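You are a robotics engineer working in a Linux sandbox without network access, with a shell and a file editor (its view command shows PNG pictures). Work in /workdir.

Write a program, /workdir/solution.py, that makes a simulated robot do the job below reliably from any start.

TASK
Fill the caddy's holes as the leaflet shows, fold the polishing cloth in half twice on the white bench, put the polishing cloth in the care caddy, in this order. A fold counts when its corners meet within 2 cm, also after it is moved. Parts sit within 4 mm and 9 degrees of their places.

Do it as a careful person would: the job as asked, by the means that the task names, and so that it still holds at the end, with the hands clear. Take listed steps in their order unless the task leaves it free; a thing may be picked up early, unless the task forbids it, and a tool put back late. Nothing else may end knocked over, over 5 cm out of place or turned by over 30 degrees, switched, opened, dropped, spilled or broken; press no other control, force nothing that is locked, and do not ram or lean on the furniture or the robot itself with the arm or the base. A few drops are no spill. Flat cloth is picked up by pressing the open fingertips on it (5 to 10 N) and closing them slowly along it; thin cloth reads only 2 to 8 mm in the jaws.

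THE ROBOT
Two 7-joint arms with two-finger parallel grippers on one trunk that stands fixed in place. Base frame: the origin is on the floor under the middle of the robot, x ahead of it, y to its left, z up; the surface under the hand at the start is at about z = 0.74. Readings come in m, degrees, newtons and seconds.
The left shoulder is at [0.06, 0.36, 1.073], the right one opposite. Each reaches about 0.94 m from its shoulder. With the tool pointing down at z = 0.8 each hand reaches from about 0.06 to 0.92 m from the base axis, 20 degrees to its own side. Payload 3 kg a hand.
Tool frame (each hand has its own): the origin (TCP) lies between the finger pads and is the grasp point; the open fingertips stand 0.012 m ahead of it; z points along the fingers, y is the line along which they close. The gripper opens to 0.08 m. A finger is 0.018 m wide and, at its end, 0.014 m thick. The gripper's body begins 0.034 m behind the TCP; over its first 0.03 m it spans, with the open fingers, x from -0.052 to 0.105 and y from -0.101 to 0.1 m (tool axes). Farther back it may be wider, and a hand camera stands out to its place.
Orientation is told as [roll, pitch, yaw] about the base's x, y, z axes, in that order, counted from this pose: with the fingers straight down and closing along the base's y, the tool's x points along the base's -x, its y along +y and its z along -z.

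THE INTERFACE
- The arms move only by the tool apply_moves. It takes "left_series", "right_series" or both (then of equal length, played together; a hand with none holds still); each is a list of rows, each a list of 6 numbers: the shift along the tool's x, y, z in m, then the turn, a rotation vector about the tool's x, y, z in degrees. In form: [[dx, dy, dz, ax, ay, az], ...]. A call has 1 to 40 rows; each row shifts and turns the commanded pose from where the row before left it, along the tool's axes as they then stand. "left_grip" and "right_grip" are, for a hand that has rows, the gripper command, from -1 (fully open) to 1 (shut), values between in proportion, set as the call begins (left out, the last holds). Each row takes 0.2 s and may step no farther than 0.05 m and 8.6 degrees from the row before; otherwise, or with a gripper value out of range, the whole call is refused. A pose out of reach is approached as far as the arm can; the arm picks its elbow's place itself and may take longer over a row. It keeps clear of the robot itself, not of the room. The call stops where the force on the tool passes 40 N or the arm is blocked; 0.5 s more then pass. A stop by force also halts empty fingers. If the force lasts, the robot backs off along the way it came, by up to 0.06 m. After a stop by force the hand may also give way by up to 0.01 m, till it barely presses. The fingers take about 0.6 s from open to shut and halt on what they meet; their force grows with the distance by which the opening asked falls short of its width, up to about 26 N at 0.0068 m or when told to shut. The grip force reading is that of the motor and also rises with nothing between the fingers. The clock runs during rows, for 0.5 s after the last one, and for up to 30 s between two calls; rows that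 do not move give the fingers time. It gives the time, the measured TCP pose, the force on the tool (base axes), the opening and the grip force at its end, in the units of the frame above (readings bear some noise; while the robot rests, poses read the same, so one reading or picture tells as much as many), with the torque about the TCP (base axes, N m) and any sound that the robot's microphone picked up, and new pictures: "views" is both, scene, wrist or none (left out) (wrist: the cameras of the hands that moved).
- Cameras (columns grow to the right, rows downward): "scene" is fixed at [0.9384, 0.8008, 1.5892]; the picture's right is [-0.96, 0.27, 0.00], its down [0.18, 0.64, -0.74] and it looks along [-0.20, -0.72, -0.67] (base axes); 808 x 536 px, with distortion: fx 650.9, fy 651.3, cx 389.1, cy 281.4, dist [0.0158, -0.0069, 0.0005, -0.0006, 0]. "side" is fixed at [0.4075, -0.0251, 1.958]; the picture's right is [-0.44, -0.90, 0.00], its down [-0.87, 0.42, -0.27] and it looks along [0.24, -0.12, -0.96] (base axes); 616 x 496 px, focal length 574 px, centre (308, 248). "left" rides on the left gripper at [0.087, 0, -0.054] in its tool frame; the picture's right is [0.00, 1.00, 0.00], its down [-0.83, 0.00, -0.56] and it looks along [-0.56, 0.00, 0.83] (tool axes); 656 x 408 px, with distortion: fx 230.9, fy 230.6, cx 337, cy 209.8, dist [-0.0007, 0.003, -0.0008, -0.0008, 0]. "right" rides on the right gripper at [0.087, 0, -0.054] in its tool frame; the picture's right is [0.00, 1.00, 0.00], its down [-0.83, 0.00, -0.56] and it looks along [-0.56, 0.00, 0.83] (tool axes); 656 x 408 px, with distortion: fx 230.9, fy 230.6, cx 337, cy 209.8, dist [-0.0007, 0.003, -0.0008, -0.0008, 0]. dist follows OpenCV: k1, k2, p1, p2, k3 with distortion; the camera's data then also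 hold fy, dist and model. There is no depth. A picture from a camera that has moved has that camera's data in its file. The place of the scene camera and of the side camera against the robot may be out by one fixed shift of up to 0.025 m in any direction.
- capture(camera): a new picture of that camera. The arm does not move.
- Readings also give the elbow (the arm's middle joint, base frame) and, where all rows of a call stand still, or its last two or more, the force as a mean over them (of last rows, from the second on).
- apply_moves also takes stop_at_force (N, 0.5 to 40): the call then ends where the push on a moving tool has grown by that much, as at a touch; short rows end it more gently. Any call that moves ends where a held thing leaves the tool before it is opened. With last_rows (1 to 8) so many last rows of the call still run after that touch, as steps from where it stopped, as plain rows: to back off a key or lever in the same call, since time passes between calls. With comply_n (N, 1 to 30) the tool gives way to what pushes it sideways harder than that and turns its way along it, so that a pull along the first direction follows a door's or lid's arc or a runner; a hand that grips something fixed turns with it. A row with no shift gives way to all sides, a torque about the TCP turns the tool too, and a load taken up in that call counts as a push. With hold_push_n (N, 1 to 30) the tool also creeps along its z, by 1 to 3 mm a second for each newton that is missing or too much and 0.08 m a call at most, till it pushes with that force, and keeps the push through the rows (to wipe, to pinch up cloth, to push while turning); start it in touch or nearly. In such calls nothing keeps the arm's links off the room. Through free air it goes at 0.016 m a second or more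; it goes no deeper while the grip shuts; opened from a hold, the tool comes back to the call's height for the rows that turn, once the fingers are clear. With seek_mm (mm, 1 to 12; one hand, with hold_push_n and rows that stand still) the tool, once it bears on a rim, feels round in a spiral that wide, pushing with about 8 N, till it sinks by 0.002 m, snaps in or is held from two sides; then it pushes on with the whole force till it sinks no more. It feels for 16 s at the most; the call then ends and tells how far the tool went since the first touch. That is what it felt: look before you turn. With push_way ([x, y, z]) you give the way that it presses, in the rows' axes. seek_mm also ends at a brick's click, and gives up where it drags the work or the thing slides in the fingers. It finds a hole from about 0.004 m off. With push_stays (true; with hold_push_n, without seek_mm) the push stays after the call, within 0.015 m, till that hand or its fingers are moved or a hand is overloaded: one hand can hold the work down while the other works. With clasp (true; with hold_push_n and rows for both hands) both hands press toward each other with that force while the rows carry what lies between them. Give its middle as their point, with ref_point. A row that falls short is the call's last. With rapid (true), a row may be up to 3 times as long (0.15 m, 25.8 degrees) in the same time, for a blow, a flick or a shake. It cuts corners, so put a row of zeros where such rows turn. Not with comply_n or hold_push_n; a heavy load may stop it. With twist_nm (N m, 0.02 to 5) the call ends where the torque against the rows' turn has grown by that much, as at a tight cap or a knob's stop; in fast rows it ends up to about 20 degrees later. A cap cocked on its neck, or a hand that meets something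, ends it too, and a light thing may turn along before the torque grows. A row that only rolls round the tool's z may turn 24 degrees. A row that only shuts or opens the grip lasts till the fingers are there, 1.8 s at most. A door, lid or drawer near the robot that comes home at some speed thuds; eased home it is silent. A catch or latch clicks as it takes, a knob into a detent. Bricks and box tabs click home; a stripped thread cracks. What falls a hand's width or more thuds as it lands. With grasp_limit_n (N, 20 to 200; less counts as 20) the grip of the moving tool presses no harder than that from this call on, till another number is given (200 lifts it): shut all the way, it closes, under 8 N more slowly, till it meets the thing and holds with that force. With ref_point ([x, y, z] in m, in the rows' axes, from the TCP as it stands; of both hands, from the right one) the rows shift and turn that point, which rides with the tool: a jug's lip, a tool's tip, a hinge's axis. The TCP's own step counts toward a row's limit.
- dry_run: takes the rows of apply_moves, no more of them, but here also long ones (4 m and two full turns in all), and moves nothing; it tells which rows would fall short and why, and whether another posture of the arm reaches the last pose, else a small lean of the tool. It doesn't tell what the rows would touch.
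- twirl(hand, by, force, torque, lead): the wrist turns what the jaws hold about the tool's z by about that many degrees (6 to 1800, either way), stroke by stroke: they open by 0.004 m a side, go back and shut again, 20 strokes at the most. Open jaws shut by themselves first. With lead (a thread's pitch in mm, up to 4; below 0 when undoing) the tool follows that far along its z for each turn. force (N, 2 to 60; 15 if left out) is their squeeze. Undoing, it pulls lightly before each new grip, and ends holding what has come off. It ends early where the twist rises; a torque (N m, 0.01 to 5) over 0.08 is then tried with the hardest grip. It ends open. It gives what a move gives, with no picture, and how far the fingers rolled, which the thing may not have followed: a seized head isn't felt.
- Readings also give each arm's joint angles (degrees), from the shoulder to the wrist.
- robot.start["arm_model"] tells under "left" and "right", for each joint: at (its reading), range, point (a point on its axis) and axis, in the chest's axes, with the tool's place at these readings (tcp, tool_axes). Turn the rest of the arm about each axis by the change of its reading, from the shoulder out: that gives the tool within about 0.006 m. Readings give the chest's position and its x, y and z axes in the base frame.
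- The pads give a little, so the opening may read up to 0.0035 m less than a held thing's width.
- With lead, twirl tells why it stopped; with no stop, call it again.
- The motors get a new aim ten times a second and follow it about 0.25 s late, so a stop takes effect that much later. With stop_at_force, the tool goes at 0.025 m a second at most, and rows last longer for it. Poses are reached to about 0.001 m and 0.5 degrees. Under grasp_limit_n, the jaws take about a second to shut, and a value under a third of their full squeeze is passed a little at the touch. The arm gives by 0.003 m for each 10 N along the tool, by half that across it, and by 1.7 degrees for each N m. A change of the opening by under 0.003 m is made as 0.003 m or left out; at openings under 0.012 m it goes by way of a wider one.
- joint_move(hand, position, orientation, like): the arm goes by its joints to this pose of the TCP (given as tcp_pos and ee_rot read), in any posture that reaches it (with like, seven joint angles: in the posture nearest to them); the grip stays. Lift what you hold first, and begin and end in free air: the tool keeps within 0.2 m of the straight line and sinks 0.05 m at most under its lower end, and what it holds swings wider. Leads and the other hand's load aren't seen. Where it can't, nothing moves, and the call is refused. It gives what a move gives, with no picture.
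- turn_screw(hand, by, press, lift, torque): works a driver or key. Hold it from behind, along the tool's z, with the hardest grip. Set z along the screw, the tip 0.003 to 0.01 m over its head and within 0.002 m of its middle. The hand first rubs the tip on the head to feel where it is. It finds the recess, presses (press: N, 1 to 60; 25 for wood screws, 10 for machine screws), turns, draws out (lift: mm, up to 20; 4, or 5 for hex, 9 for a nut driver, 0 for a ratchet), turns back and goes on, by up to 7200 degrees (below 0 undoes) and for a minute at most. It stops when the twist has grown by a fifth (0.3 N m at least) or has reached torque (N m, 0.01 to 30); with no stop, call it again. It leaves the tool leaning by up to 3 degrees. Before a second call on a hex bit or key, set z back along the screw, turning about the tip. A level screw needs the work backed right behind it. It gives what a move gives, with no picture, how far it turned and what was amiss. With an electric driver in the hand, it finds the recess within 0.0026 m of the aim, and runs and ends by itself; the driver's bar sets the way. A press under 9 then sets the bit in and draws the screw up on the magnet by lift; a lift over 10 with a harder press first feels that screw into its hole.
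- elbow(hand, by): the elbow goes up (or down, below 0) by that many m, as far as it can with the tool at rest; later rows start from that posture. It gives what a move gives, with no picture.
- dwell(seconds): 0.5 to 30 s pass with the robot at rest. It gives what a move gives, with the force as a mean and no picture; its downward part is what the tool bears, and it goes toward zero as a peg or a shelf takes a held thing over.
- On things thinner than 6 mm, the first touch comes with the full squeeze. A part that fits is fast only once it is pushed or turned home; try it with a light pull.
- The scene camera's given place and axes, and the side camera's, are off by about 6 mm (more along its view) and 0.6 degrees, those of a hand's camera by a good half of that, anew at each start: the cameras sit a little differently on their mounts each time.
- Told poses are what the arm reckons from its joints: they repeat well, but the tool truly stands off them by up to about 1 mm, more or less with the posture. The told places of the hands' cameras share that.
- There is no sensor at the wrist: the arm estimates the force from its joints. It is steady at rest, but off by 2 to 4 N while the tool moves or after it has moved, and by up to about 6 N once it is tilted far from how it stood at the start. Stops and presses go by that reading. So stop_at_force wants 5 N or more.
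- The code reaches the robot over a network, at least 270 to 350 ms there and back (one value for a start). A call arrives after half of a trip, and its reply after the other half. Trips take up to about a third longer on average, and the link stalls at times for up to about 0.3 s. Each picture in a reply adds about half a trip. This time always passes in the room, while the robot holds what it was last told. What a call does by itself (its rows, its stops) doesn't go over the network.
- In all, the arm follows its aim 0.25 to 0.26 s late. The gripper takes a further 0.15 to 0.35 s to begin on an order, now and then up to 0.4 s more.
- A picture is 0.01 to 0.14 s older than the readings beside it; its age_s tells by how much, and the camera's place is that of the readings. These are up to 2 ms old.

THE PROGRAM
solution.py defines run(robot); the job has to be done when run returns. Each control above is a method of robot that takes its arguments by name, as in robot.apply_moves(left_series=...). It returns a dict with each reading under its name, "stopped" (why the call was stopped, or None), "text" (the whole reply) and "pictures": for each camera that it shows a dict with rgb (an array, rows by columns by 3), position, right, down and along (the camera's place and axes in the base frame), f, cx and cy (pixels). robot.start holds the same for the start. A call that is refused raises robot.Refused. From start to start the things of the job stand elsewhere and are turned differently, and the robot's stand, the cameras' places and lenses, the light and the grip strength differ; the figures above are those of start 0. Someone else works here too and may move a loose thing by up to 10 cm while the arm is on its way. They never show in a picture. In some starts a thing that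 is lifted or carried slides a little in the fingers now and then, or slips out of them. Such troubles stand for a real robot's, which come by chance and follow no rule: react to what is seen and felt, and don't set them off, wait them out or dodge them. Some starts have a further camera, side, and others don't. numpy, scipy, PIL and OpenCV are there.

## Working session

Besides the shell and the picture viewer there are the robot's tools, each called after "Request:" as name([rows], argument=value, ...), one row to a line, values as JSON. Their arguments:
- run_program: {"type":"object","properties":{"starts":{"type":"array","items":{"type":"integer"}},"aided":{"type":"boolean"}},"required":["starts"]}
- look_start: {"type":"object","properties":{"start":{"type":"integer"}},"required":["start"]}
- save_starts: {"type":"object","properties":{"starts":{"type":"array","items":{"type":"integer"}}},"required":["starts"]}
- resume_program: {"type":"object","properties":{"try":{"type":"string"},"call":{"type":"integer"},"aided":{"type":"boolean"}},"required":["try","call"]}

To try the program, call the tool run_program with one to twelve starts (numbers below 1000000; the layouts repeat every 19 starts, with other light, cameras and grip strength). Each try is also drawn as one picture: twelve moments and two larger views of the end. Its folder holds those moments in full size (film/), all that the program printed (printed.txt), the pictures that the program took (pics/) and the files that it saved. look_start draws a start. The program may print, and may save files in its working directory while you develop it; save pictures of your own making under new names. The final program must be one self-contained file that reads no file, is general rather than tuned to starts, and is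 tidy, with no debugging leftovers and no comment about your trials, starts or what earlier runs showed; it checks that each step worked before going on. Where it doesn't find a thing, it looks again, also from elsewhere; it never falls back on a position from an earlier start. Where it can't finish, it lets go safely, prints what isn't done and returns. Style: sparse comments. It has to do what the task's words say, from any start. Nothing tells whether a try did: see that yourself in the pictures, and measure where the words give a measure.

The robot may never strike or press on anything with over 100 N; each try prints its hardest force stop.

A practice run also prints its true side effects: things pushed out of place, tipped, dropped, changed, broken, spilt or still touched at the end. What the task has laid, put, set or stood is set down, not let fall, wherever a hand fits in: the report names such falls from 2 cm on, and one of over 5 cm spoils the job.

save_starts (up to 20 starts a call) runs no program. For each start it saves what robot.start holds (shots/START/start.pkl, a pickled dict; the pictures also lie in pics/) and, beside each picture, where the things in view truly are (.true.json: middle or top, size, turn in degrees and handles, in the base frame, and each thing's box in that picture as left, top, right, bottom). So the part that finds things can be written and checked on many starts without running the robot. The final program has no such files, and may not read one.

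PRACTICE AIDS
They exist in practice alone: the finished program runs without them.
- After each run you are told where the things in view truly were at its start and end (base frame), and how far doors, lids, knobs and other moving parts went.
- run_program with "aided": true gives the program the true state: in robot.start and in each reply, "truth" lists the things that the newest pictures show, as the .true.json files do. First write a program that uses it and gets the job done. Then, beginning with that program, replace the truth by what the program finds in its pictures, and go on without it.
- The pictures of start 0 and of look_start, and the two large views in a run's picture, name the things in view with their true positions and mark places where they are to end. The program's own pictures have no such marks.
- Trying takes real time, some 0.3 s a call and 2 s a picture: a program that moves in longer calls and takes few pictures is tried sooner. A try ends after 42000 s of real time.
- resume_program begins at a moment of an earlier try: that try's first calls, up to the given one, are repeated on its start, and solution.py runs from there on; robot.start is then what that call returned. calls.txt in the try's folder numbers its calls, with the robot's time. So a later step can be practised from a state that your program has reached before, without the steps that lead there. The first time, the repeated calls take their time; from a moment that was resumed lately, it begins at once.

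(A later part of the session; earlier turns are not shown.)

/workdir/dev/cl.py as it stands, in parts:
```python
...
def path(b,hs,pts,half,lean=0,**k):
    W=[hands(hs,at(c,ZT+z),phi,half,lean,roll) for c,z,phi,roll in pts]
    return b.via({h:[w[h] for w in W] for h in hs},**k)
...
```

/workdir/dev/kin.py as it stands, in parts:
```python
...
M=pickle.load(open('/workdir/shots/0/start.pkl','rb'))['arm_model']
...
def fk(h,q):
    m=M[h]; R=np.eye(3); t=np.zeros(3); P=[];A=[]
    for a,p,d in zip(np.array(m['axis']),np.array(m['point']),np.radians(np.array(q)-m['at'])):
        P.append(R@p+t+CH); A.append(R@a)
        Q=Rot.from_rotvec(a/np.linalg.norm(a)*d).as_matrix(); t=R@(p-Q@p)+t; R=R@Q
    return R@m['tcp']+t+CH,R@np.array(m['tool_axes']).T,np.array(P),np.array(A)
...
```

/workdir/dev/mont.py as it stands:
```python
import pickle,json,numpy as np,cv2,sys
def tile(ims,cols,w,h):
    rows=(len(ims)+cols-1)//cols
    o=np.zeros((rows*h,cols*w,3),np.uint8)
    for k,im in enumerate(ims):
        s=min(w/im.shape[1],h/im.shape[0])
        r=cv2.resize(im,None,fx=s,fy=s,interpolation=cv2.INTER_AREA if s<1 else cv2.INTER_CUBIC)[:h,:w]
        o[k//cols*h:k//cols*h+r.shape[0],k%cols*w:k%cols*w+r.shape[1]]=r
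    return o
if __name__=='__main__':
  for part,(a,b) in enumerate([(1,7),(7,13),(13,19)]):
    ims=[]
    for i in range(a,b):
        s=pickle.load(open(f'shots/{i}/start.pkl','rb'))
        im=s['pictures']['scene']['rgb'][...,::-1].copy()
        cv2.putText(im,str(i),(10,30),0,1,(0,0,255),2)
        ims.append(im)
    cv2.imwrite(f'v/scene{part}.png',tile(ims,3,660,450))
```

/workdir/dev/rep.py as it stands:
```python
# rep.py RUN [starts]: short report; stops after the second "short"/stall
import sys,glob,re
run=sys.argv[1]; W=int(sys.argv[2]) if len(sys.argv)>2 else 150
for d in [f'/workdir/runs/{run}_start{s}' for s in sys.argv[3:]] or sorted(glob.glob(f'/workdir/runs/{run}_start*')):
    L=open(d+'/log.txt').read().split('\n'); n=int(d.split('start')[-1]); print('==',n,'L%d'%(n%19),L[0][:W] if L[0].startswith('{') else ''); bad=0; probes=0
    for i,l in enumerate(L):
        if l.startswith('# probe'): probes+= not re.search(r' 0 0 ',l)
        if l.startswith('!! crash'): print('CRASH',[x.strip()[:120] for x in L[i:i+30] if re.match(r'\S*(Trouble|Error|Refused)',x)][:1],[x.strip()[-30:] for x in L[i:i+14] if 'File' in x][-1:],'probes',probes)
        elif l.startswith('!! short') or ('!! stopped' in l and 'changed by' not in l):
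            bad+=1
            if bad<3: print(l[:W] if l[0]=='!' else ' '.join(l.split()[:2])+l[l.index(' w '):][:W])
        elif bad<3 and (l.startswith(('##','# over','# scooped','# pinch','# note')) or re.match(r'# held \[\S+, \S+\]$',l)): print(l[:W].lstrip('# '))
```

```bash
cd /workdir; python dev/rep.py 024 170
```

```text
== 400 L1 {'STRETCH': 0.003, 'ASIDE': 0.015, 'SHORT': 0.007}
flat [[0,-1],[-2,-1],[2,-2],[1,-2]]
held [1.9, 1.9]
hoist [[12,6,25],[-290,8,26],[-291,0,26],[0,0,27]] 0.917 0.08 D 303
!! short loose [([4.5, 3.2, 1.9], 0), ([-2.3, 1.5, -2.0], 1)]
strip near [[2,1,-1],[-3,-9,-6]] far [[2,1,-1],[-9,-6,-1]] over [14,19] seen [[-16,-151],[296,-154],[303,-2]] 124
over [19.0, 28.0] skew -0.5 edge err 0.9
strip near [[2,2,-1],[-3,-8,-7]] far [[1,2,-1],[-8,-7,-1]] over [18,23] seen [[-6,-152],[305,-134],[303,18]] 119
over [22.0, 23.0] skew 3.3 edge err 0.9
scooped [2.3, 2.3]
scooped [[288,30,-1],[2,18,27],[1,5,27],[279,21,-1]] 0.769 0.51 D 289
lifted 0.000 [[3,3,-1],[-176,-18,153],[-176,-30,154],[-2,-9,-1]] 0.896 0.34 D 239
landed [[12,0,-1],[-22,0,32],[-22,-13,32],[5,-11,-1]] 0.774 0.26 D 49
square [[7,11,0],[4,13,1],[1,7,3],[0,0,0]] 0.76 0.28 D 14
edge 17.7 skew 1.4 [[-20,66,-1],[-22,63,-1],[-16,60,2],[-9,60,-2]] 0.759 0.28 D 13
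scooped [2.7]
edge 14.6 skew 0.4 [[-16,65,-1],[-18,63,0],[-13,59,1],[-5,58,-2]] 0.759 0.28 D 14
edge 15.7 skew 0.3 [[-17,66,-1],[-19,63,0],[-17,59,1],[-6,58,-2]] 0.759 0.28 D 14
edge 18.4 skew 0.2 [[-20,66,-2],[-22,63,-1],[-20,59,1],[-9,58,-2]] 0.759 0.27 D 14
scooped [3.0]
edge 18.0 skew -0.9 [[-18,65,-1],[-21,62,-1],[-19,57,1],[-8,57,-2]] 0.759 0.27 D 14
scooped [3.0]
edge 16.7 skew -1.1 [[-17,65,-1],[-20,61,0],[-18,56,1],[-7,56,-2]] 0.759 0.27 D 14
edge 21.4 skew -0.7 [[-22,66,-4],[-24,63,-4],[-22,58,-2],[-12,57,-3]] 0.759 0.27 D 13
scooped [3.4]
scooped4 [[-9,66,11],[-8,62,19],[-3,57,24],[-2,56,2]] 0.772 0.25 D 22
hung [[2,10,307],[13,8,309],[27,1,311],[0,0,294]] 1.052 0.09 D 32
down [[-7,3,36],[-6,9,39],[-1,16,41],[0,0,18]] 0.782 0.25 D 28
END [-6.9, 27.3] -180 [[-8,-4,6],[-8,-1,7],[-1,-1,9],[0,0,6]] 0.761 0.27 D 9
clock 559.0
== 401 L2 {'BIAS': 0.0, 'STRETCH': -0.003, 'ASIDE': 0.0}
flat [[-1,-1],[-1,0],[-1,1],[0,0]]
held [1.9, 2.2]
hoist [[7,5,24],[-295,17,25],[-301,9,23],[0,0,29]] 0.915 0.1 D 308
strip near [[2,0,0],[-2,-3,-6]] far [[2,1,-1],[-3,-11,-1]] over [13,17] seen [[-11,-152],[298,-151],[303,0]] 146
over [17.0, 26.0] skew 0.1 edge err 2.2
scooped [2.2, 2.2]
scooped [[291,18,-1],[4,13,24],[4,11,23],[289,6,-1]] 0.77 0.51 D 288
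lifted 0.000 [[3,2,-1],[-181,-5,149],[-181,-7,148],[2,-12,-1]] 0.898 0.34 D 237
landed [[6,0,0],[-13,-4,29],[-13,-6,28],[3,-14,-1]] 0.777 0.26 D 35
square [[2,14,0],[12,11,0],[8,10,1],[0,0,0]] 0.762 0.28 D 16
edge 15.4 skew 2.4 [[-22,68,-2],[-19,77,-3],[-19,73,0],[-8,66,-2]] 0.763 0.28 D 16
edge 19.5 skew 2.6 [[-26,69,-5],[-24,79,-5],[-24,75,-3],[-13,68,-3]] 0.763 0.28 D 16
scooped [3.7]
scooped4 [[-13,67,15],[-14,77,12],[-11,74,17],[-4,64,3]] 0.769 0.26 D 19
hung [[28,6,312],[69,-35,286],[72,-43,296],[0,0,297]] 1.053 0.09 D 84
down [[9,-6,35],[16,-6,32],[13,-12,37],[0,0,12]] 0.782 0.25 D 31
END [-1.5, 21.6] 0 [[6,10,7],[15,6,6],[10,6,10],[0,0,6]] 0.768 0.27 D 16
clock 419.6
== 402 L3 {}
flat [[-1,-1],[-3,-1],[-2,-1],[0,-1]]
held [2.3, 2.3]
hoist [[10,9,23],[-293,14,25],[-296,-1,24],[0,0,27]] 0.916 0.09 D 306
strip near [[3,2,-1],[-2,-5,-6]] far [[2,1,-1],[-7,-8,-1]] over [14,19] seen [[-11,-151],[300,-150],[305,2]] 159
over [18.0, 25.0] skew 0.3 edge err 0.5
scooped [2.3, 2.3]
scooped [[285,26,-1],[4,14,24],[3,7,24],[286,10,-1]] 0.771 0.5 D 284
lifted 0.000 [[3,1,-1],[-179,-7,148],[-179,-14,150],[4,-16,-1]] 0.899 0.34 D 237
landed [[6,-1,1],[-14,-3,28],[-15,-10,30],[6,-17,0]] 0.777 0.26 D 37
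square [[0,16,0],[9,13,0],[4,10,2],[0,0,0]] 0.762 0.27 D 16
edge 14.4 skew -1.1 [[-15,41,-2],[-13,48,-2],[-11,43,1],[1,42,-1]] 0.759 0.27 D 16
edge 19.4 skew -0.8 [[-21,41,-3],[-19,48,-2],[-17,43,0],[-5,42,-2]] 0.759 0.27 D 16
scooped [3.4]
scooped4 [[0,41,18],[0,48,19],[4,44,22],[5,40,4]] 0.768 0.25 D 18
hung [[9,2,311],[10,9,310],[16,4,310],[0,0,295]] 1.052 0.09 D 22
!! short carry [([-265.2, 213.9, -0.3], 0)]
!! short carry [([-213.4, 237.1, 0.2], 2)]
CRASH ['<run_path>.Trouble: the cloth was not found'] ['n.py", line 1134, in see_cloth'] probes 0
== 404 L5 {'LL': 4, 'ASIDE': 0.0, 'LEAN': 3}
flat [[-1,0],[3,0],[-1,1],[0,-1]]
held [1.9, 1.9]
hoist [[8,7,22],[-294,16,26],[-295,9,25],[0,0,29]] 0.916 0.09 D 303
strip near [[0,1,-2],[-7,-10,-8]] far [[2,0,-1],[-8,-10,-1]] over [16,23] seen [[-16,-151],[296,-151],[302,0]] 151
over [20.0, 28.0] skew -0.0 edge err 0.4
strip near [[0,0,-1],[-7,-12,-6]] far [[1,0,-1],[-8,-10,-1]] over [15,22] seen [[-16,-152],[298,-148],[302,4]] 153
over [20.8, 24.8] skew 0.7 edge err 0.4
scooped [2.2, 2.0]
scooped [[292,19,-1],[4,12,23],[4,2,23],[284,9,-1]] 0.773 0.5 D 289
lifted 0.000 [[2,2,-1],[-184,-3,147],[-184,-14,148],[-4,-9,-1]] 0.9 0.35 D 239
landed [[3,1,0],[-19,-6,27],[-19,-17,28],[-4,-9,-1]] 0.779 0.25 D 40
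square [[7,10,0],[15,4,0],[10,-2,2],[0,0,0]] 0.759 0.27 D 16
edge 14.8 skew 1.2 [[-22,76,-3],[-18,79,-1],[-13,75,1],[-12,70,-3]] 0.758 0.27 D 12
edge 19.0 skew 0.0 [[-26,75,-8],[-22,78,-3],[-18,74,-1],[-15,69,-7]] 0.758 0.27 D 13
scooped [3.1]
scooped4 [[-15,71,12],[-13,74,10],[-6,74,15],[-8,65,3]] 0.773 0.26 D 15
hung [[33,20,311],[67,12,298],[68,9,301],[0,0,292]] 1.055 0.08 D 69
down [[12,-10,37],[14,-11,34],[11,-13,34],[0,0,18]] 0.784 0.25 D 25
END [-0.6, 25.6] 0 [[10,7,6],[15,0,7],[10,-3,8],[0,0,6]] 0.763 0.28 D 15
clock 450.1
== 405 L6 {'LL': -4, 'LEAN': 7, 'SPAN': 0.11}
carry marker w 0.0 112.8 J [4, 13, -16, 125, 13, 31, -24] !! stopped in row 13 (right hand): the held thing left the tool; the commanded pose is now the measured one ['heard: thud']
carry marker w 0.0 145.8 J [20, 11, -27, 132, 8, 26, 0] !! stopped in row 3 (right hand): the held thing left the tool; the commanded pose is now the measured one 
flat [[-1,-2],[-2,-2],[-2,-2],[0,-3]]
held [2.0, 2.0]
hoist [[10,5,27],[-292,21,23],[-296,17,22],[0,0,27]] 0.914 0.1 D 306
strip near [[2,1,-1],[-3,-6,-6]] far [[2,2,-1],[-8,-5,-1]] over [10,15] seen [[-13,-151],[295,-156],[304,-4]] 124
over [16.0, 23.0] skew -0.8 edge err 2.2
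scooped [2.2, 2.0]
scooped [[294,13,-1],[5,13,21],[5,7,20],[287,5,-1]] 0.772 0.51 D 290
lifted 0.000 [[2,1,-1],[-186,3,146],[-186,-3,146],[-5,-7,-1]] 0.898 0.33 D 239
landed [[-2,-1,0],[-14,-4,24],[-14,-10,25],[-9,-8,-2]] 0.777 0.25 D 29
square [[7,9,1],[17,4,1],[15,0,2],[0,0,0]] 0.759 0.28 D 17
edge 21.4 skew -0.5 [[-23,39,-2],[-19,49,0],[-16,47,2],[-14,32,-2]] 0.759 0.28 D 18
scooped [3.2]
scooped4 [[1,41,21],[3,51,20],[8,49,22],[5,32,9]] 0.767 0.27 D 22
hung [[2,7,311],[9,18,309],[13,16,307],[0,0,300]] 1.052 0.1 D 22
down [[8,6,35],[11,14,34],[14,12,34],[0,0,23]] 0.776 0.24 D 21
END [-16.0, 10.4] -180 [[-8,7,6],[4,17,7],[8,13,8],[0,0,6]] 0.768 0.26 D 17
clock 460.4
== 407 L8 {'BIAS': 0.0, 'STRETCH': -0.003, 'ASIDE': 0.0}
down polish w 0.023 80.3 J [20, 58, 12, 75, -38, 14, -148] !! stopped in row 1 (right hand): the force on the tool passed its limit at 40 N (the readings are from after the stop); t
flat [[-1,-1],[0,-1],[-1,1],[1,-1]]
held [1.9, 1.9]
hoist [[10,18,24],[-293,34,25],[-298,32,23],[0,0,30]] 0.915 0.11 D 308
strip near [[2,2,0],[-2,-3,-6]] far [[1,2,-1],[-5,-10,-1]] over [13,17] seen [[-11,-145],[300,-148],[304,2]] 236
over [17.0, 26.0] skew -0.1 edge err 2.3
scooped [2.2, 2.1]
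scooped [[294,20,-1],[4,15,23],[4,10,23],[288,8,-1]] 0.77 0.51 D 291
lifted 0.000 [[2,4,-1],[-182,-8,149],[-183,-13,149],[0,-11,-1]] 0.896 0.33 D 239
landed [[9,2,0],[-14,-2,28],[-15,-7,29],[4,-12,-1]] 0.774 0.25 D 39
square [[4,14,0],[9,11,0],[5,9,2],[0,0,0]] 0.759 0.27 D 15
edge 13.0 skew 1.1 [[-22,75,-2],[-20,79,-1],[-18,75,1],[-8,72,-2]] 0.76 0.27 D 14
edge 19.6 skew -0.4 [[-27,75,-10],[-26,79,-7],[-24,75,-4],[-14,72,-5]] 0.76 0.27 D 14
scooped [3.2]
scooped4 [[-18,72,10],[-17,76,11],[-10,76,18],[-7,69,1]] 0.774 0.25 D 19
hung [[28,16,308],[61,11,292],[66,7,300],[0,0,291]] 1.054 0.09 D 67
down [[17,-14,31],[-17,17,46],[17,56,73],[0,0,21]] 0.814 0.21 D 82
!! short loose [([-2.7, -0.2, -5.1], 0)]
END [4.3, 20.7] -180 [[-6,-13,12],[-7,2,3],[-10,48,50],[0,0,8]] 0.797 0.23 D 72
clock 478.1
== 409 L10 {'LR': -4, 'ASIDE': 0.015}
flat [[-1,0],[-2,-1],[0,0],[1,1]]
held [2.2, 1.7]
hoist [[12,6,23],[-290,11,25],[-295,7,25],[0,0,28]] 0.917 0.09 D 307
strip near [[3,0,-1],[-3,-8,-7]] far [[2,0,-1],[-8,-9,-1]] over [15,21] seen [[-14,-153],[299,-154],[304,-1]] 125
over [22.0, 28.0] skew -0.2 edge err 2.2
strip near [[3,0,-1],[-3,-8,-7]] far [[1,1,-1],[-9,-8,-1]] over [17,23] seen [[-6,-153],[305,-138],[305,13]] 121
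over [23.1, 23.1] skew 2.7 edge err 2.2
scooped [2.5, 2.2]
scooped [[284,33,-1],[1,12,27],[0,4,28],[280,21,-1]] 0.771 0.51 D 287
lifted 0.000 [[1,1,-1],[-178,-19,153],[-178,-27,154],[-2,-11,-1]] 0.897 0.34 D 238
landed [[9,-1,-1],[-21,-6,31],[-21,-14,33],[4,-13,-1]] 0.776 0.26 D 47
square [[5,12,1],[5,9,2],[2,5,3],[0,0,0]] 0.759 0.28 D 13
edge 14.8 skew 1.0 [[-21,64,-1],[-18,63,0],[-14,60,2],[-8,59,-2]] 0.758 0.27 D 14
edge 21.5 skew 0.6 [[-26,64,-7],[-24,64,-3],[-21,61,-1],[-14,60,-4]] 0.758 0.27 D 13
scooped [3.4]
scooped4 [[-12,63,17],[-10,63,18],[-2,61,23],[-5,56,5]] 0.77 0.25 D 19
hung [[-5,4,309],[26,9,312],[32,4,310],[0,0,297]] 1.053 0.08 D 37
down [[20,-9,37],[23,-24,36],[20,-36,39],[0,0,14]] 0.78 0.24 D 48
END [-0.8, 24.1] 0 [[14,9,6],[16,-1,6],[12,-3,8],[0,0,6]] 0.761 0.27 D 17
clock 435.7
== 411 L12 {'LL': -4, 'LEAN': 7, 'SPAN': 0.11}
flat [[-1,-1],[-1,0],[-1,-1],[1,-1]]
held [1.9, 2.0]
hoist [[13,11,26],[-289,13,23],[-291,10,23],[0,0,26]] 0.915 0.1 D 304
strip near [[2,0,0],[-2,-7,-6]] far [[0,0,-1],[-10,-9,-1]] over [11,15] seen [[-14,-153],[298,-155],[304,-2]] 125
over [17.0, 25.0] skew -0.4 edge err 3.4
scooped [2.2, 2.0]
scooped [[293,11,-1],[4,13,20],[4,7,20],[284,2,-1]] 0.776 0.5 D 290
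!! short lift [([-7.9, 0.0, -4.1], 2), ([-0.1, -0.3, 0.4], 0)]
lifted 0.000 [[0,-1,-1],[-198,9,141],[-199,3,142],[-8,-9,-1]] 0.902 0.35 D 245
!! short arc [([-182.4, 13.3, 116.9], 2), ([-159.7, 11.8, 119.2], 0)]
landed [[0,-1,-1],[-197,8,141],[-197,2,142],[-8,-9,-1]] 0.9 0.33 D 243
CRASH ['<run_path>.Trouble: the second fold did not come out even'] ['py", line 1290, in take_square'] probes 0
== 412 L13 {'STRETCH': 0.003, 'ASIDE': 0.015, 'SHORT': 0.007}
flat [[-1,0],[-1,-1],[-1,0],[1,0]]
held [2.1, 2.0]
hoist [[12,5,24],[-290,6,25],[-293,-2,25],[0,0,27]] 0.916 0.07 D 305
strip near [[1,1,-1],[-4,-8,-6]] far [[0,1,-1],[-11,-6,-1]] over [11,16] seen [[-14,-151],[297,-153],[304,-2]] 174
over [16.0, 24.0] skew -0.4 edge err 2.0
scooped [2.2, 2.3]
scooped [[296,15,-1],[5,14,21],[4,6,21],[286,7,-1]] 0.774 0.51 D 293
lifted 0.000 [[2,1,-1],[-187,1,146],[-187,-7,147],[-6,-9,-1]] 0.9 0.35 D 240
landed [[1,0,0],[-15,-2,26],[-15,-10,27],[-6,-9,-2]] 0.779 0.26 D 33
square [[8,9,1],[16,8,0],[13,3,2],[0,0,0]] 0.761 0.28 D 18
edge 11.0 skew 0.7 [[-18,56,-1],[-18,63,0],[-14,61,1],[-8,49,-2]] 0.763 0.27 D 17
edge 19.3 skew -0.3 [[-25,57,-8],[-26,64,-5],[-22,61,-3],[-16,50,-7]] 0.763 0.27 D 17
scooped [3.5]
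scooped4 [[-6,57,21],[-7,64,21],[-2,63,23],[-4,47,8]] 0.771 0.26 D 22
hung [[14,8,315],[15,16,315],[27,12,311],[0,0,303]] 1.056 0.09 D 31
down [[6,-3,38],[13,-15,38],[7,-30,35],[0,0,26]] 0.779 0.08 D 32
CRASH ['<run_path>.Trouble: the cloth was not found'] ['n.py", line 1134, in see_cloth'] probes 0
== 414 L15 {}
flat [[0,-2],[-1,-2],[0,-1],[2,-1]]
held [1.9, 2.2]
hoist [[13,6,24],[-289,4,24],[-292,0,24],[0,0,26]] 0.916 0.09 D 305
strip near [[4,2,0],[-1,-5,-2]] far [[1,2,-1],[-9,-8,-1]] over [8,13] seen [[-9,-153],[301,-150],[306,1]] 196
over [15.0, 20.0] skew 0.3 edge err 2.6
strip near [[2,1,0],[-2,-5,-6]] far [[1,2,-1],[-7,-9,-1]] over [12,16] seen [[-8,-153],[302,-145],[304,6]] 197
over [16.8, 20.8] skew 1.3 edge err 2.6
scooped [2.2, 2.2]
scooped [[292,24,-1],[3,13,24],[3,7,23],[286,13,-1]] 0.766 0.51 D 290
!! short lift [([-17.6, 0.7, -5.6], 3), ([-0.4, -0.0, -0.1], 0)]
CRASH ["<run_path>.Trouble: the strip's corners could not be lifted"] ['py", line 1274, in second_fold'] probes 0
== 415 L16 {'LR': -4, 'ASIDE': 0.015}
carry oil w 0.0 83.0 J [15, 77, 20, 43, -50, 16, -147] !! stopped in row 3 (right hand): the held thing left the tool; the commanded pose is now the measured one 
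!! short search oil bottle [([118.0, 17.8, -57.7], 156)]
== 416 L17 {'LL': 4, 'ASIDE': 0.0, 'LEAN': 3}
!! short carry red crayon [([11.1, 11.1, -2.7], 3)]
!! short carry red crayon [([5.6, -1.9, 6.2], 3)]
CRASH ['<run_path>.Trouble: the cloth does not lie flat'] ['py", line 1156, in lift_middle'] probes 0
```

```bash
cd /workdir; f(){ sed 's/F \[.*\] w/w/' | cut -c1-${1:-200}; }; for s in 411 414 409; do echo == $s; grep -E "^  (ready|to scoop|scoop|lift|arc) l" runs/024_start$s/log.txt | f | tail -n 12 | awk 'NR<4||NR>9'; done; echo == 407; grep -B6 -A8 "passed its limit" runs/024_start407/log.txt | cut -c1-330; echo == 415; grep -A28 "left the tool" runs/024_start415/log.txt | f 170; grep "# place" runs/024_start*/log.txt | cut -c15-
```

```text
== 411
  ready l [0.5001, 0.2999, 0.9997] [-0.1, 0.1, -90.0] w 0.0801 254.8 J [-88, 62, 106, 138, -60, 79, -39]  
  ready l [0.4999, 0.3001, 0.9994] [0.2, 0.1, -89.9] w 0.0801 303.1 J [-88, 62, 106, 138, -60, 79, -38]  
  ready l [0.4999, 0.2999, 1.0004] [0.2, 0.1, -89.9] w 0.0801 304.2 J [-88, 62, 106, 138, -60, 79, -38]  
  scoop l [0.3119, 0.1107, 0.7611] [28.6, -6.4, -93.5] w 0.002 321.1 J [-107, -21, 156, 150, -147, 16, 105]  
  lift l [0.3685, 0.1103, 0.8823] [1.5, -7.0, -90.0] w 0.002 324.3 J [-131, -17, 163, 128, -162, -33, 108]  
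  arc l [0.3696, 0.1094, 0.8823] [1.5, -7.2, -90.0] w 0.002 325.9 J [-131, -17, 163, 127, -161, -33, 107]  
== 414
  ready l [0.4997, 0.3001, 0.9997] [0.0, -0.3, -90.2] w 0.08 246.6 J [16, -12, -8, 144, -2, 48, -81]  
  ready l [0.4998, 0.3003, 1.0003] [0.0, -0.3, -89.9] w 0.08 251.4 J [-88, 62, 106, 138, -60, 78, -39]  
  ready l [0.4999, 0.2996, 1.001] [-0.2, -0.1, -90.0] w 0.08 320.8 J [-88, 61, 106, 138, -59, 78, -39]  
  scoop l [0.3615, 0.1821, 0.761] [28.3, -4.2, -92.1] w 0.013 336.4 J [-126, -20, 160, 150, -159, 16, 104]  
  scoop l [0.3615, 0.1821, 0.7615] [28.3, -4.3, -92.1] w 0.0022 338.3 J [-126, -20, 160, 151, -159, 16, 104]  
  lift l [0.408, 0.183, 0.8809] [2.6, -5.1, -90.4] w 0.0022 341.4 J [-142, -17, 163, 128, -164, -33, 98]  
== 409
  ready l [0.4998, 0.3004, 0.9998] [0.0, 0.0, -89.9] w 0.0801 246.2 J [-88, 62, 106, 138, -60, 79, -39]  
  ready l [0.5003, 0.3005, 0.999] [0.2, 0.1, -89.7] w 0.0801 307.3 J [-88, 60, 106, 139, -59, 77, -39]  
  ready l [0.4995, 0.2999, 1.0] [0.2, 0.1, -89.8] w 0.0801 308.4 J [-88, 62, 106, 139, -60, 79, -38]  
  scoop l [0.3602, 0.1062, 0.7613] [28.1, -4.3, -92.3] w 0.0022 328.8 J [-39, 53, 64, 154, -129, 55, 39]  
  lift l [0.426, 0.1065, 0.8865] [-0.1, -5.1, -90.1] w 0.0022 332.2 J [-58, 54, 86, 144, -68, 54, -12]  
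  arc l [0.5833, 0.1193, 0.7648] [-0.1, -5.1, -90.1] w 0.0022 336.5 J [-38, 67, 62, 115, -75, 52, -24]  
== 407
  survey r [0.6993, -0.2803, 1.0501] [-0.2, 5.1, 170.3] F [0.5, -3.2, -0.5] w 0.08 66.2 J [-8, 16, 17, 103, -7, 57, -158]  
# locate yellow crayon ([3.2, -4.3, 0.0], 0) 1.0 0.72
# plan polish bottle right -36 110.0 0.049 0.049 [ 0.7343 -0.113   0.748 ]
  hover polish bottle r [0.784, 0.0577, 0.9101] [0.0, 35.8, -154.9] F [-1.2, 0.7, -2.5] w 0.0389 75.3 J [17, 52, 15, 77, -36, 18, -151]  
# hover polish bottle ([0.2, 0.2, 0.5], 0) 1.0 0.45
  down polish bottle r [0.7839, 0.0579, 0.8505] [0.0, 36.1, -155.2] F [1.2, 0.5, 0.3] w 0.0389 78.8 J [20, 58, 12, 74, -38, 14, -148]  
  down polish bottle r [0.784, 0.0581, 0.8539] [0.1, 36.1, -155.1] F [0.9, 0.6, 1.8] w 0.023 80.3 J [20, 58, 12, 75, -38, 14, -148] !! stopped in row 1 (right hand): the force on the tool passed its limit at 40 N (the readings are from after the stop); the commanded pose is now the measured one 
  carry polish bottle r [0.7838, 0.058, 0.8887] [0.0, 36.0, -155.2] F [0.7, 1.1, -2.0] w 0.023 81.7 J [18, 54, 14, 76, -38, 17, -149]  
  carry polish bottle r [0.6345, -0.1048, 0.9669] [-0.1, 36.4, 175.2] F [1.3, 1.5, -1.1] w 0.023 84.9 J [36, 14, -15, 125, -57, 15, -99]  
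# held (3.0, np.float64(-1.1), 0, 0.49, 0.44) polish bottle ([-0.2, 0.3, 0.4], 0) 1.0 0
# hole polish bottle [0.3, 1.4]
  in r [0.7345, -0.1124, 0.9094] [0.1, 36.0, 175.2] F [-1.1, -0.4, -0.6] w 0.023 87.8 J [30, 33, -13, 107, -45, 11, -111]  
  in r [0.7351, -0.112, 0.8896] [0.1, 36.0, 175.3] F [0.5, 0.7, 1.0] w 0.023 89.4 J [31, 35, -15, 106, -47, 9, -109]  
  in r [0.7345, -0.1123, 0.8618] [0.1, 36.0, 175.2] F [1.1, 0.8, -0.2] w 0.023 92.6 J [33, 39, -17, 105, -49, 7, -106] !! stopped in row 12 (right hand): the force on the tool changed by as much as was asked; the commanded pose now lies on the row's line, as far along as the tool got 
# probe 0 0 3.8
== 415
  carry oil bottle r [0.8796, 0.0294, 0.8694] [0.1, 47.8, -159.4] w 0.0 83.0 J [15, 77, 20, 43, -50, 16, -147] !! stopped in row 3 (right hand): the held thing left the t
  up oil bottle r [0.8798, 0.0293, 0.8699] [0.1, 47.9, -159.4] w 0.039 84.5 J [15, 77, 20, 43, -50, 16, -147]  
  up oil bottle r [0.8792, 0.0297, 0.9092] [0.1, 47.8, -159.4] w 0.039 85.7 J [14, 71, 21, 49, -50, 17, -146]  
  search oil bottle r [0.8512, 0.0235, 0.9223] [-0.4, 40.1, 154.9] w 0.0798 88.9 J [30, 78, 3, 24, -41, 60, -109]  
!! short search oil bottle [([118.0, 17.8, -57.7], 156)]
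  search oil bottle r [0.8513, 0.0234, 0.922] [-0.4, 40.1, 154.9] w 0.0798 90.3 J [30, 78, 3, 24, -41, 60, -109]  
  search oil bottle r [0.8467, 0.0204, 0.9239] [-0.9, 39.3, 151.5] w 0.0798 92.0 J [31, 76, 2, 25, -40, 61, -106]  
!! short search oil bottle [([105.4, 68.9, -56.1], 115)]
  search oil bottle r [0.8467, 0.0204, 0.9238] [-0.8, 39.3, 151.5] w 0.0798 93.3 J [31, 76, 2, 25, -40, 61, -106]  
  search oil bottle r [0.7824, -0.0617, 0.9802] [-0.3, 5.1, 130.0] w 0.0798 96.4 J [15, 51, 16, 56, -18, 73, -100]  
# locate oil bottle ([-0.9, -0.2, 0.0], 0) 1.0 0.61
# locate red crayon ([-0.7, -0.2, 0.0], 0) 1.0 0.53
# locate yellow crayon ([-0.6, -0.1, 0.0], 0) 1.0 0.66
# plan oil bottle right -48 95.0 0.036 0.049 [ 0.5926 -0.2608  0.748 ]
  hover oil bottle r [0.8806, 0.0271, 0.8937] [0.5, 48.0, -169.3] w 0.0392 105.3 J [20, 72, 9, 46, -48, 20, -131]  
# hover oil bottle ([0.5, -0.0, 0.0], 0) 1.0 0.51
  down oil bottle r [0.8814, 0.0285, 0.8353] [-0.2, 48.1, -169.8] w 0.0392 108.8 J [22, 85, 9, 31, -46, 21, -135]  
  down oil bottle r [0.8815, 0.0284, 0.8354] [-0.1, 48.1, -169.7] w 0.0232 110.2 J [22, 85, 9, 31, -46, 21, -135]  
  carry oil bottle r [0.8811, 0.0273, 0.8699] [-0.1, 48.1, -169.8] w 0.0232 111.8 J [21, 76, 8, 42, -48, 20, -131]  
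  carry oil bottle r [0.5669, -0.1638, 0.9543] [0.2, 48.1, 105.9] w 0.0232 116.6 J [48, 18, -14, 117, -44, 70, -47]  
# held (1.0, np.float64(0.0), 0, 0.57, 0.56) oil bottle ([-0.2, 0.1, 0.3], 0) 1.0 0
# hole oil bottle [-1.8, 0.4]
  in r [0.5924, -0.2619, 0.8937] [0.1, 47.8, 105.6] w 0.0232 119.3 J [43, 22, -21, 123, -50, 56, -46]  
  in r [0.5947, -0.2617, 0.8746] [0.1, 47.8, 105.6] w 0.0232 121.0 J [42, 25, -21, 123, -50, 54, -45]  
  in r [0.5943, -0.2622, 0.8439] [-0.3, 48.1, 105.2] w 0.0232 124.4 J [42, 29, -20, 122, -51, 52, -42] !! stopped in row 12 (right hand): the force on the tool changed by
# probe 0 0 0.9
  up oil bottle r [0.5942, -0.2623, 0.8438] [-0.3, 48.1, 105.2] w 0.0392 125.8 J [42, 29, -20, 122, -51, 52, -42]  
  up oil bottle r [0.5936, -0.2621, 0.9097] [-0.3, 48.1, 105.3] w 0.0392 127.2 J [42, 20, -20, 124, -51, 58, -47]  
# seated 127 oil bottle ([-1.0, -0.1, 0.0], 0) 1.0 0
400/log.txt:# place filled caddy ([1.0, 2.0], np.float64(0.1)) 0.8
400/log.txt:# place filled holder ([2.0, -2.0], np.float64(0.6)) 0.86
400/log.txt:# place carry caddy ([-107.0, -202.0], np.float64(4.1)) 0.47
400/log.txt:# place carry holder ([-1.0, -5.0], np.float64(0.6)) 0.81
400/log.txt:# place carry caddy ([22.0, 8.0], np.float64(-13.9)) 0.49
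400/log.txt:# place carry holder ([-4.0, -14.0], np.float64(-2.4)) 0.75
400/log.txt:# place carry caddy ([-77.0, -196.0], np.float64(2.1)) 0.41
400/log.txt:# place carry holder ([2.0, -5.0], np.float64(0.6)) 0.91
401/log.txt:# place filled caddy ([3.0, 3.0], np.float64(-0.2)) 0.82
401/log.txt:# place filled holder ([2.0, -4.0], np.float64(0.4)) 0.86
401/log.txt:# place carry caddy ([3.0, -6.0], np.float64(-0.2)) 0.61
401/log.txt:# place carry holder ([2.0, -10.0], np.float64(0.4)) 0.87
402/log.txt:# place filled caddy ([2.0, 4.0], np.float64(0.3)) 0.7
402/log.txt:# place filled holder ([1.0, -3.0], np.float64(-0.3)) 0.82
402/log.txt:# place carry caddy ([425.0, -344.0], np.float64(0.3)) 0.56
402/log.txt:# place carry holder ([1.0, -9.0], np.float64(-0.3)) 0.65
402/log.txt:# place carry caddy ([371.0, -368.0], np.float64(2.3)) 0.42
402/log.txt:# place carry holder None 0.14
402/log.txt:# place carry caddy ([371.0, -368.0], np.float64(2.3)) 0.44
402/log.txt:# place carry holder None 0.14
404/log.txt:# place filled caddy ([3.0, 1.0], np.float64(0.0)) 0.75
404/log.txt:# place filled holder ([3.0, -7.0], np.float64(-0.2)) 0.82
404/log.txt:# place carry caddy ([3.0, -5.0], np.float64(0.0)) 0.69
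404/log.txt:# place carry holder ([0.0, -10.0], np.float64(-0.2)) 0.92
405/log.txt:# place filled caddy ([-4.0, -4.0], np.float64(-0.6)) 0.8
405/log.txt:# place filled holder ([6.0, -8.0], np.float64(0.2)) 0.77
405/log.txt:# place carry caddy ([2.0, 68.0], np.float64(-0.6)) 0.4
405/log.txt:# place carry holder None 0.23
405/log.txt:# place carry caddy ([-28.0, -28.0], np.float64(-22.6)) 0.36
405/log.txt:# place carry holder None 0.26
405/log.txt:# place carry caddy ([5.0, 47.0], np.float64(-0.6)) 0.39
405/log.txt:# place carry holder None 0.3
407/log.txt:# place filled caddy ([4.0, 0.0], np.float64(0.3)) 0.77
407/log.txt:# place filled holder ([1.0, -3.0], np.float64(-0.3)) 0.82
407/log.txt:# place carry caddy ([-47.0, 15.0], np.float64(0.3)) 0.42
407/log.txt:# place carry holder ([1.0, -6.0], np.float64(-0.3)) 0.96
407/log.txt:# place carry caddy ([-80.0, 24.0], np.float64(-1.7)) 0.37
407/log.txt:# place carry holder ([1.0, -3.0], np.float64(-0.3)) 0.96
407/log.txt:# place carry caddy ([-134.0, -147.0], np.float64(14.3)) 0.39
407/log.txt:# place carry holder ([-2.0, -3.0], np.float64(-0.3)) 0.92
409/log.txt:# place filled caddy ([5.0, 1.0], np.float64(0.4)) 0.78
409/log.txt:# place filled holder ([4.0, -4.0], np.float64(0.3)) 0.79
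409/log.txt:# place carry caddy ([8.0, -8.0], np.float64(0.4)) 0.49
409/log.txt:# place carry holder ([-2.0, -10.0], np.float64(0.3)) 0.86
409/log.txt:# place carry caddy ([5.0, -11.0], np.float64(-1.6)) 0.4
409/log.txt:# place carry holder ([-2.0, -10.0], np.float64(0.3)) 0.82
411/log.txt:# place filled caddy ([4.0, 1.0], np.float64(0.1)) 0.7
411/log.txt:# place filled holder ([0.0, -3.0], np.float64(-3.2)) 0.75
412/log.txt:# place filled caddy ([6.0, 3.0], np.float64(0.4)) 0.78
412/log.txt:# place filled holder ([-1.0, -4.0], np.float64(0.4)) 0.81
412/log.txt:# place carry caddy ([-87.0, -303.0], np.float64(4.4)) 0.41
412/log.txt:# place carry holder ([-1.0, -4.0], np.float64(0.4)) 0.82
412/log.txt:# place carry caddy ([-81.0, -558.0], np.float64(4.4)) 0.53
412/log.txt:# place carry holder ([14.0, -115.0], np.float64(6.4)) 0.41
412/log.txt:# place carry caddy ([-15.0, -384.0], np.float64(2.4)) 0.5
412/log.txt:# place carry holder None 0.16
414/log.txt:# place filled caddy ([3.0, 1.0], np.float64(0.5)) 0.76
414/log.txt:# place filled holder ([0.0, -4.0], np.float64(-0.4)) 0.78
415/log.txt:# place filled caddy ([-3.0, 3.0], np.float64(-0.3)) 0.85
415/log.txt:# place filled holder ([3.0, -3.0], np.float64(-0.5)) 0.79
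415/log.txt:# place carry caddy ([48.0, 0.0], np.float64(-0.3)) 0.47
415/log.txt:# place carry holder ([6.0, -9.0], np.float64(-0.5)) 0.74
415/log.txt:# place carry caddy ([405.0, 183.0], np.float64(35.7)) 0.44
415/log.txt:# place carry holder ([6.0, -12.0], np.float64(2.5)) 0.5
415/log.txt:# place carry caddy ([405.0, 186.0], np.float64(35.7)) 0.42
415/log.txt:# place carry holder ([81.0, -105.0], np.float64(-12.5)) 0.43
416/log.txt:# place filled caddy ([0.0, -1.0], np.float64(0.3)) 0.75
416/log.txt:# place filled holder ([1.0, -4.0], np.float64(-0.4)) 0.85
```

```bash
cd /workdir; f(){ sed 's/F \[.*\] w/w/' | cut -c1-${1:-200}; }; grep -B7 -A7 "short carry red" runs/024_start416/log.txt | f 170; tail -n 22 runs/024_start416/log.txt | f 170 | head -12; ls runs/024_start416/pics | tail -4; cat dev/tags.py; cat src/b2_parts.py | sed -n 1,400p | grep -n -A28 -E "def (rough_caddy|find_holder)"
```

```text
# plan red crayon right -48 51.0 0.048 0.038 [ 0.4955 -0.3608  0.748 ]
  hover red crayon r [0.6577, -0.0606, 0.8957] [-0.2, 47.9, 101.4] w 0.0348 157.2 J [50, 47, -17, 80, -31, 79, -52]  
# hover red crayon ([-1.3, -0.3, 0.0], 0) 1.0 0.56
  down red crayon r [0.6573, -0.0602, 0.7915] [0.4, 48.0, 101.8] w 0.0348 162.5 J [48, 58, -15, 76, -30, 74, -48]  
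  down red crayon r [0.6573, -0.0603, 0.7911] [0.5, 48.0, 101.9] w 0.0194 164.1 J [48, 58, -15, 76, -30, 74, -48]  
  carry red crayon r [0.6559, -0.0601, 0.826] [0.5, 48.0, 101.9] w 0.0194 165.6 J [48, 54, -15, 78, -31, 75, -50]  
  carry red crayon r [0.4069, -0.3582, 0.9063] [-0.4, 48.0, -178.4] w 0.0194 169.4 J [44, -28, -60, 168, -163, 20, -42]  
!! short carry red crayon [([11.1, 11.1, -2.7], 3)]
  carry red crayon r [0.496, -0.3611, 0.9089] [0.4, 47.9, -175.0] w 0.0194 171.8 J [77, -23, -87, 152, -162, 17, -44]  
# held (0.0, np.float64(-1.1), 0, 0.6, 0.54) red crayon ([-0.3, 0.8, -0.1], 0) 1.0 0
  carry red crayon r [0.4954, -0.3616, 0.9688] [0.4, 47.9, -175.1] w 0.0194 173.3 J [56, -25, -68, 152, -147, 10, -60]  
  carry red crayon r [0.4635, -0.3221, 1.0303] [0.4, 4.8, -49.8] w 0.0194 181.0 J [29, -23, -25, 146, -6, 57, 60]  
  carry red crayon r [0.457, -0.3928, 1.0299] [0.3, 5.4, 39.9] w 0.0194 185.2 J [40, -28, -41, 145, -23, 63, -25]  
  carry red crayon r [0.5277, -0.3987, 1.0301] [-0.4, 5.4, 130.0] w 0.0194 189.5 J [61, -26, -62, 138, -33, 56, -110]  
  carry red crayon r [0.4006, -0.3721, 0.9152] [-0.6, 46.0, -177.8] w 0.0194 193.6 J [44, -38, -72, 169, -152, 18, -69]  
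!! short carry red crayon [([5.6, -1.9, 6.2], 3)]
  carry red crayon r [0.4945, -0.3621, 0.9092] [0.3, 47.9, -175.0] w 0.0194 196.1 J [76, -34, -91, 154, -154, 21, -63]  
# held (0.0, np.float64(-1.1), 0, 0.61, 0.54) red crayon ([-0.8, 0.8, 0.2], 0) 1.0 0
  carry red crayon r [0.4944, -0.363, 0.9685] [0.4, 47.8, -174.9] w 0.0194 197.6 J [58, -29, -71, 153, -142, 12, -68]  
  carry red crayon r [0.463, -0.3233, 1.0305] [0.2, 5.0, -50.2] w 0.0194 205.6 J [34, -23, -29, 146, -8, 58, 62]  
  carry red crayon r [0.4566, -0.3939, 1.0294] [0.2, 5.1, 40.1] w 0.0194 209.8 J [45, -30, -46, 145, -27, 64, -22]  
  carry red crayon r [0.5263, -0.4003, 1.0304] [-0.4, 5.1, 129.8] w 0.0194 214.1 J [67, -33, -67, 138, -40, 60, -105]  
  carry red crayon r [0.4941, -0.3622, 0.9092] [-0.2, 47.7, -175.1] w 0.0194 218.0 J [75, -40, -92, 154, -150, 23, -72]  
  up yellow crayon r [0.4592, -0.368, 0.9104] [0.1, 0.1, 13.8] w 0.0355 259.4 J [79, -58, -84, 150, -68, 66, 32]  
# seated 259 yellow crayon ([-0.9, 0.8, 0.0], 0) 1.0 0
  filled r [0.5104, -0.0764, 1.0398] [-0.1, 5.0, -49.9] w 0.0799 264.1 J [125, -35, -86, 122, -33, 65, 106]  
  filled r [0.5052, -0.1486, 1.0395] [0.1, 4.9, 40.0] w 0.0799 268.4 J [120, -54, -77, 124, -52, 84, 24]  
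  filled r [0.5756, -0.1539, 1.0405] [0.2, 5.3, 129.8] w 0.0799 272.6 J [128, -66, -78, 115, -69, 92, -65]  
# place filled caddy ([0.0, -1.0], np.float64(0.3)) 0.75
# place filled holder ([1.0, -4.0], np.float64(-0.4)) 0.85
  flat r [0.5663, 0.0714, 1.0414] [-0.1, 13.8, 158.2] w 0.0799 276.0 J [164, -62, -90, 95, -75, 90, -80]  
!! short flat [([6.3, -173.6, 1.4], 23)]
  flat r [0.5661, 0.071, 1.0413] [-0.3, 13.8, 158.1] w 0.0799 277.4 J [164, -62, -90, 95, -75, 90, -80]  
## flat [[83,-7],[-1,-1],[-1,-2],[1,0]]
!! crash Traceback (most recent call last):
126_right.json
126_right.png
127_right.json
127_right.png
# tags.py OUT cols w RUN tag:cam[:k][:crop] starts...
import sys,cv2,glob,pickle,numpy as np
sys.path.insert(0,'/workdir/dev')
from mont import tile
def pics(run,start):
    d=f'/workdir/runs/{run}_start{start}'; r=pickle.load(open(d+'/rec.pkl','rb'))
    nos=sorted({f.split('/')[-1][:-4].split('_')[0] for f in glob.glob(d+'/pics/*.png')},key=int)
    for x,n in zip(r,nos): x['no']=n; x['dir']=d
    return r
def get(run,start,tag,cam,k=-1):
    c=[x for x in pics(run,start) if x['tag']==tag and cam in x['pics']]
    if not c or k>=len(c): return None
    return c[k],cv2.imread(f"{c[k]['dir']}/pics/{c[k]['no']}_{cam}.png")
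if __name__=='__main__':
    out,cols,w,run=sys.argv[1],int(sys.argv[2]),int(sys.argv[3]),sys.argv[4]; ims=[]
    for s in sys.argv[6:]:
        for spec in sys.argv[5].split(','):
            p=spec.split(':'); g=get(run,s,p[0],p[1],int(p[2]) if len(p)>2 and p[2] else -1)
            im=g[1] if g else np.zeros((408,656,3),np.uint8)
            if len(p)>3: x0,y0,x1,y1=map(int,p[3].split('.')); im=cv2.resize(im[y0:y1,x0:x1],None,fx=2,fy=2,interpolation=cv2.INTER_CUBIC)
            cv2.putText(im,f'{s} {p[0]}',(5,20),0,0.7,(0,255,255),2); ims.append(im)
    cv2.imwrite(out,tile(ims,cols,w,int(w*ims[0].shape[0]/ims[0].shape[1])))
```

```bash
cd /workdir; f(){ sed 's/F \[.*\] w/w/' | cut -c1-${1:-200}; }; for s in 411 414 409 401 400 407 402; do echo == $s; grep -E "^  (to scoop|scoop|lift) l" runs/024_start$s/log.txt | f 130 | awk 'NR<3||/lift/'; done; for s in 411 414 407; do grep -E "^  (to scoop|scoop|lift) r" runs/024_start$s/log.txt | f 130 | awk 'NR<3||/lift/'; done; grep -n "joint_move" runs/024_start414/calls.txt | head -3 | cut -c1-300; python - <<'E'
import sys; sys.path.insert(0,'/workdir/dev')
from kin import *
np.set_printoptions(precision=3,suppress=True,linewidth=200)
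print(np.array(M['left']['point']),np.array(M['left']['axis']),M['left']['at'],M['left']['tcp'])
for q in ([-88,61,106,138,-59,78,-39],[-126,-20,160,150,-159,16,104],[-39,53,64,154,-129,55,39]): print(fk('left',q)[2][[2,3,4,6]])
E
```

```text
== 411
  to scoop l [0.3135, 0.1103, 0.7462] [28.0, -6.2, -93.4] w 0.0801 309.7 J [-107, -24, 156, 148, -150, 15, 111]  
  scoop l [0.3357, 0.1099, 0.7745] [28.0, -6.3, -93.4] w 0.0801 313.1 J [-109, -20, 153, 148, -148, 12, 103]  
  lift l [0.3685, 0.1103, 0.8823] [1.5, -7.0, -90.0] w 0.002 324.3 J [-131, -17, 163, 128, -162, -33, 108]  
== 414
  to scoop l [0.3638, 0.184, 0.7451] [28.4, -4.1, -92.4] w 0.08 327.3 J [-124, -24, 159, 149, -163, 18, 109]  
  scoop l [0.3862, 0.1824, 0.7741] [28.2, -4.6, -92.5] w 0.08 330.6 J [-128, -19, 159, 147, -162, 13, 104]  
  lift l [0.408, 0.183, 0.8809] [2.6, -5.1, -90.4] w 0.0022 341.4 J [-142, -17, 163, 128, -164, -33, 98]  
== 409
  to scoop l [0.3616, 0.1069, 0.7469] [28.0, -4.4, -92.8] w 0.0801 313.2 J [-38, 55, 61, 153, -132, 56, 39]  
  scoop l [0.3847, 0.1059, 0.7733] [28.0, -4.3, -92.2] w 0.0801 316.6 J [-41, 52, 66, 152, -126, 53, 35]  
  lift l [0.426, 0.1065, 0.8865] [-0.1, -5.1, -90.1] w 0.0022 332.2 J [-58, 54, 86, 144, -68, 54, -12]  
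== 401
  to scoop l [0.362, 0.131, 0.7459] [28.0, -4.2, -92.6] w 0.0799 304.3 J [-31, 42, 55, 153, -133, 44, 48]  
  scoop l [0.3846, 0.1318, 0.7741] [28.2, -4.5, -92.1] w 0.0799 307.7 J [-35, 36, 58, 152, -128, 39, 45]  
  lift l [0.4245, 0.1312, 0.8858] [-0.1, -5.1, -90.2] w 0.0022 319.3 J [-62, 33, 86, 149, -50, 38, -25]  
== 400
  to scoop l [0.3597, 0.1045, 0.747] [27.8, -4.5, -92.7] w 0.0802 305.8 J [-37, 54, 61, 153, -131, 56, 40]  
  scoop l [0.3841, 0.1046, 0.7733] [28.1, -4.1, -92.2] w 0.0802 309.3 J [-41, 52, 66, 152, -126, 53, 35]  
  lift l [0.4241, 0.1037, 0.8865] [0.0, -4.7, -89.9] w 0.0023 321.0 J [-57, 54, 86, 144, -68, 55, -11]  
== 407
  to scoop l [0.4138, 0.2228, 0.7458] [28.1, -4.5, -92.3] w 0.08 353.9 J [-58, 50, 57, 154, -142, 42, 29]  
  scoop l [0.4351, 0.2214, 0.7743] [28.1, -4.5, -92.3] w 0.08 357.3 J [-60, 46, 61, 152, -135, 38, 26]  
  lift l [0.4749, 0.2213, 0.8869] [0.2, -4.9, -90.0] w 0.0021 368.6 J [-74, 38, 85, 146, -54, 43, -36]  
== 402
  to scoop l [0.4107, 0.1451, 0.7451] [28.2, -4.3, -92.3] w 0.0802 305.3 J [-50, 61, 61, 151, -135, 55, 28]  
  scoop l [0.4348, 0.1453, 0.7742] [28.1, -4.3, -92.3] w 0.0802 308.7 J [-52, 58, 66, 150, -129, 52, 23]  
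  lift l [0.4727, 0.1438, 0.886] [0.0, -4.9, -90.3] w 0.0023 321.1 J [-61, 58, 85, 140, -69, 59, -19]  
  to scoop r [0.3137, -0.0028, 0.7444] [-28.2, -6.4, 93.5] w 0.0797 309.7 J [-8, 47, 55, 144, -121, 51, 55]  
  scoop r [0.3362, -0.0023, 0.7752] [-28.1, -5.9, 93.1] w 0.0797 313.1 J [-12, 43, 59, 144, -115, 48, 49]  
  lift r [0.3763, -0.003, 0.8868] [0.1, -7.1, 89.6] w 0.0022 324.3 J [-38, 45, 81, 140, -62, 45, -1]  
  to scoop r [0.3632, 0.0674, 0.7461] [-27.9, -4.3, 92.2] w 0.08 327.3 J [0, 52, 54, 130, -111, 52, 44]  
  scoop r [0.3852, 0.0656, 0.7741] [-27.8, -4.4, 92.1] w 0.08 330.6 J [-3, 49, 55, 130, -107, 50, 40]  
  lift r [0.4252, 0.0662, 0.8864] [0.0, -5.0, 90.0] w 0.0022 341.4 J [-22, 52, 74, 123, -62, 54, -2]  
  to scoop r [0.4123, 0.105, 0.7459] [-28.0, -4.5, 92.3] w 0.08 353.9 J [3, 57, 52, 119, -108, 52, 36]  
  scoop r [0.4353, 0.1042, 0.7737] [-28.0, -4.5, 92.2] w 0.08 357.3 J [0, 55, 54, 119, -105, 51, 32]  
  lift r [0.4752, 0.1043, 0.8866] [-0.2, -5.0, 90.2] w 0.0022 368.6 J [-14, 58, 72, 110, -63, 60, -6]  
85:85 243.8 s joint_move
87:87 251.4 s joint_move
112:112 318.2 s joint_move
[[ 0.06   0.36   0.   ]
 [ 0.06   0.36   0.   ]
 [-0.001  0.377  0.31 ]
 [ 0.074  0.347  0.326]
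 [ 0.426  0.21   0.218]
 [ 0.426  0.21   0.218]
 [ 0.509  0.179  0.111]] [[ 0.     0.    -1.   ]
 [ 0.275  0.962  0.   ]
 [ 0.192 -0.055 -0.98 ]
 [ 0.368  0.93   0.02 ]
 [-0.824  0.316  0.47 ]
 [ 0.358  0.934  0.   ]
 [ 0.    -0.     1.   ]] [15.93, -11.5, 5.78, 129.47, 1.3, 62.0, 20.98] [0.5085, 0.1787, 0.0114]
[[0.07  0.636 1.226]
 [0.149 0.622 1.246]
 [0.446 0.368 1.211]
 [0.502 0.299 1.105]]
[[0.124 0.273 1.37 ]
 [0.189 0.23  1.343]
 [0.34  0.176 0.985]
 [0.317 0.187 0.849]]
[[0.256 0.519 1.263]
 [0.32  0.475 1.234]
 [0.315 0.19  0.963]
 [0.312 0.113 0.849]]
```

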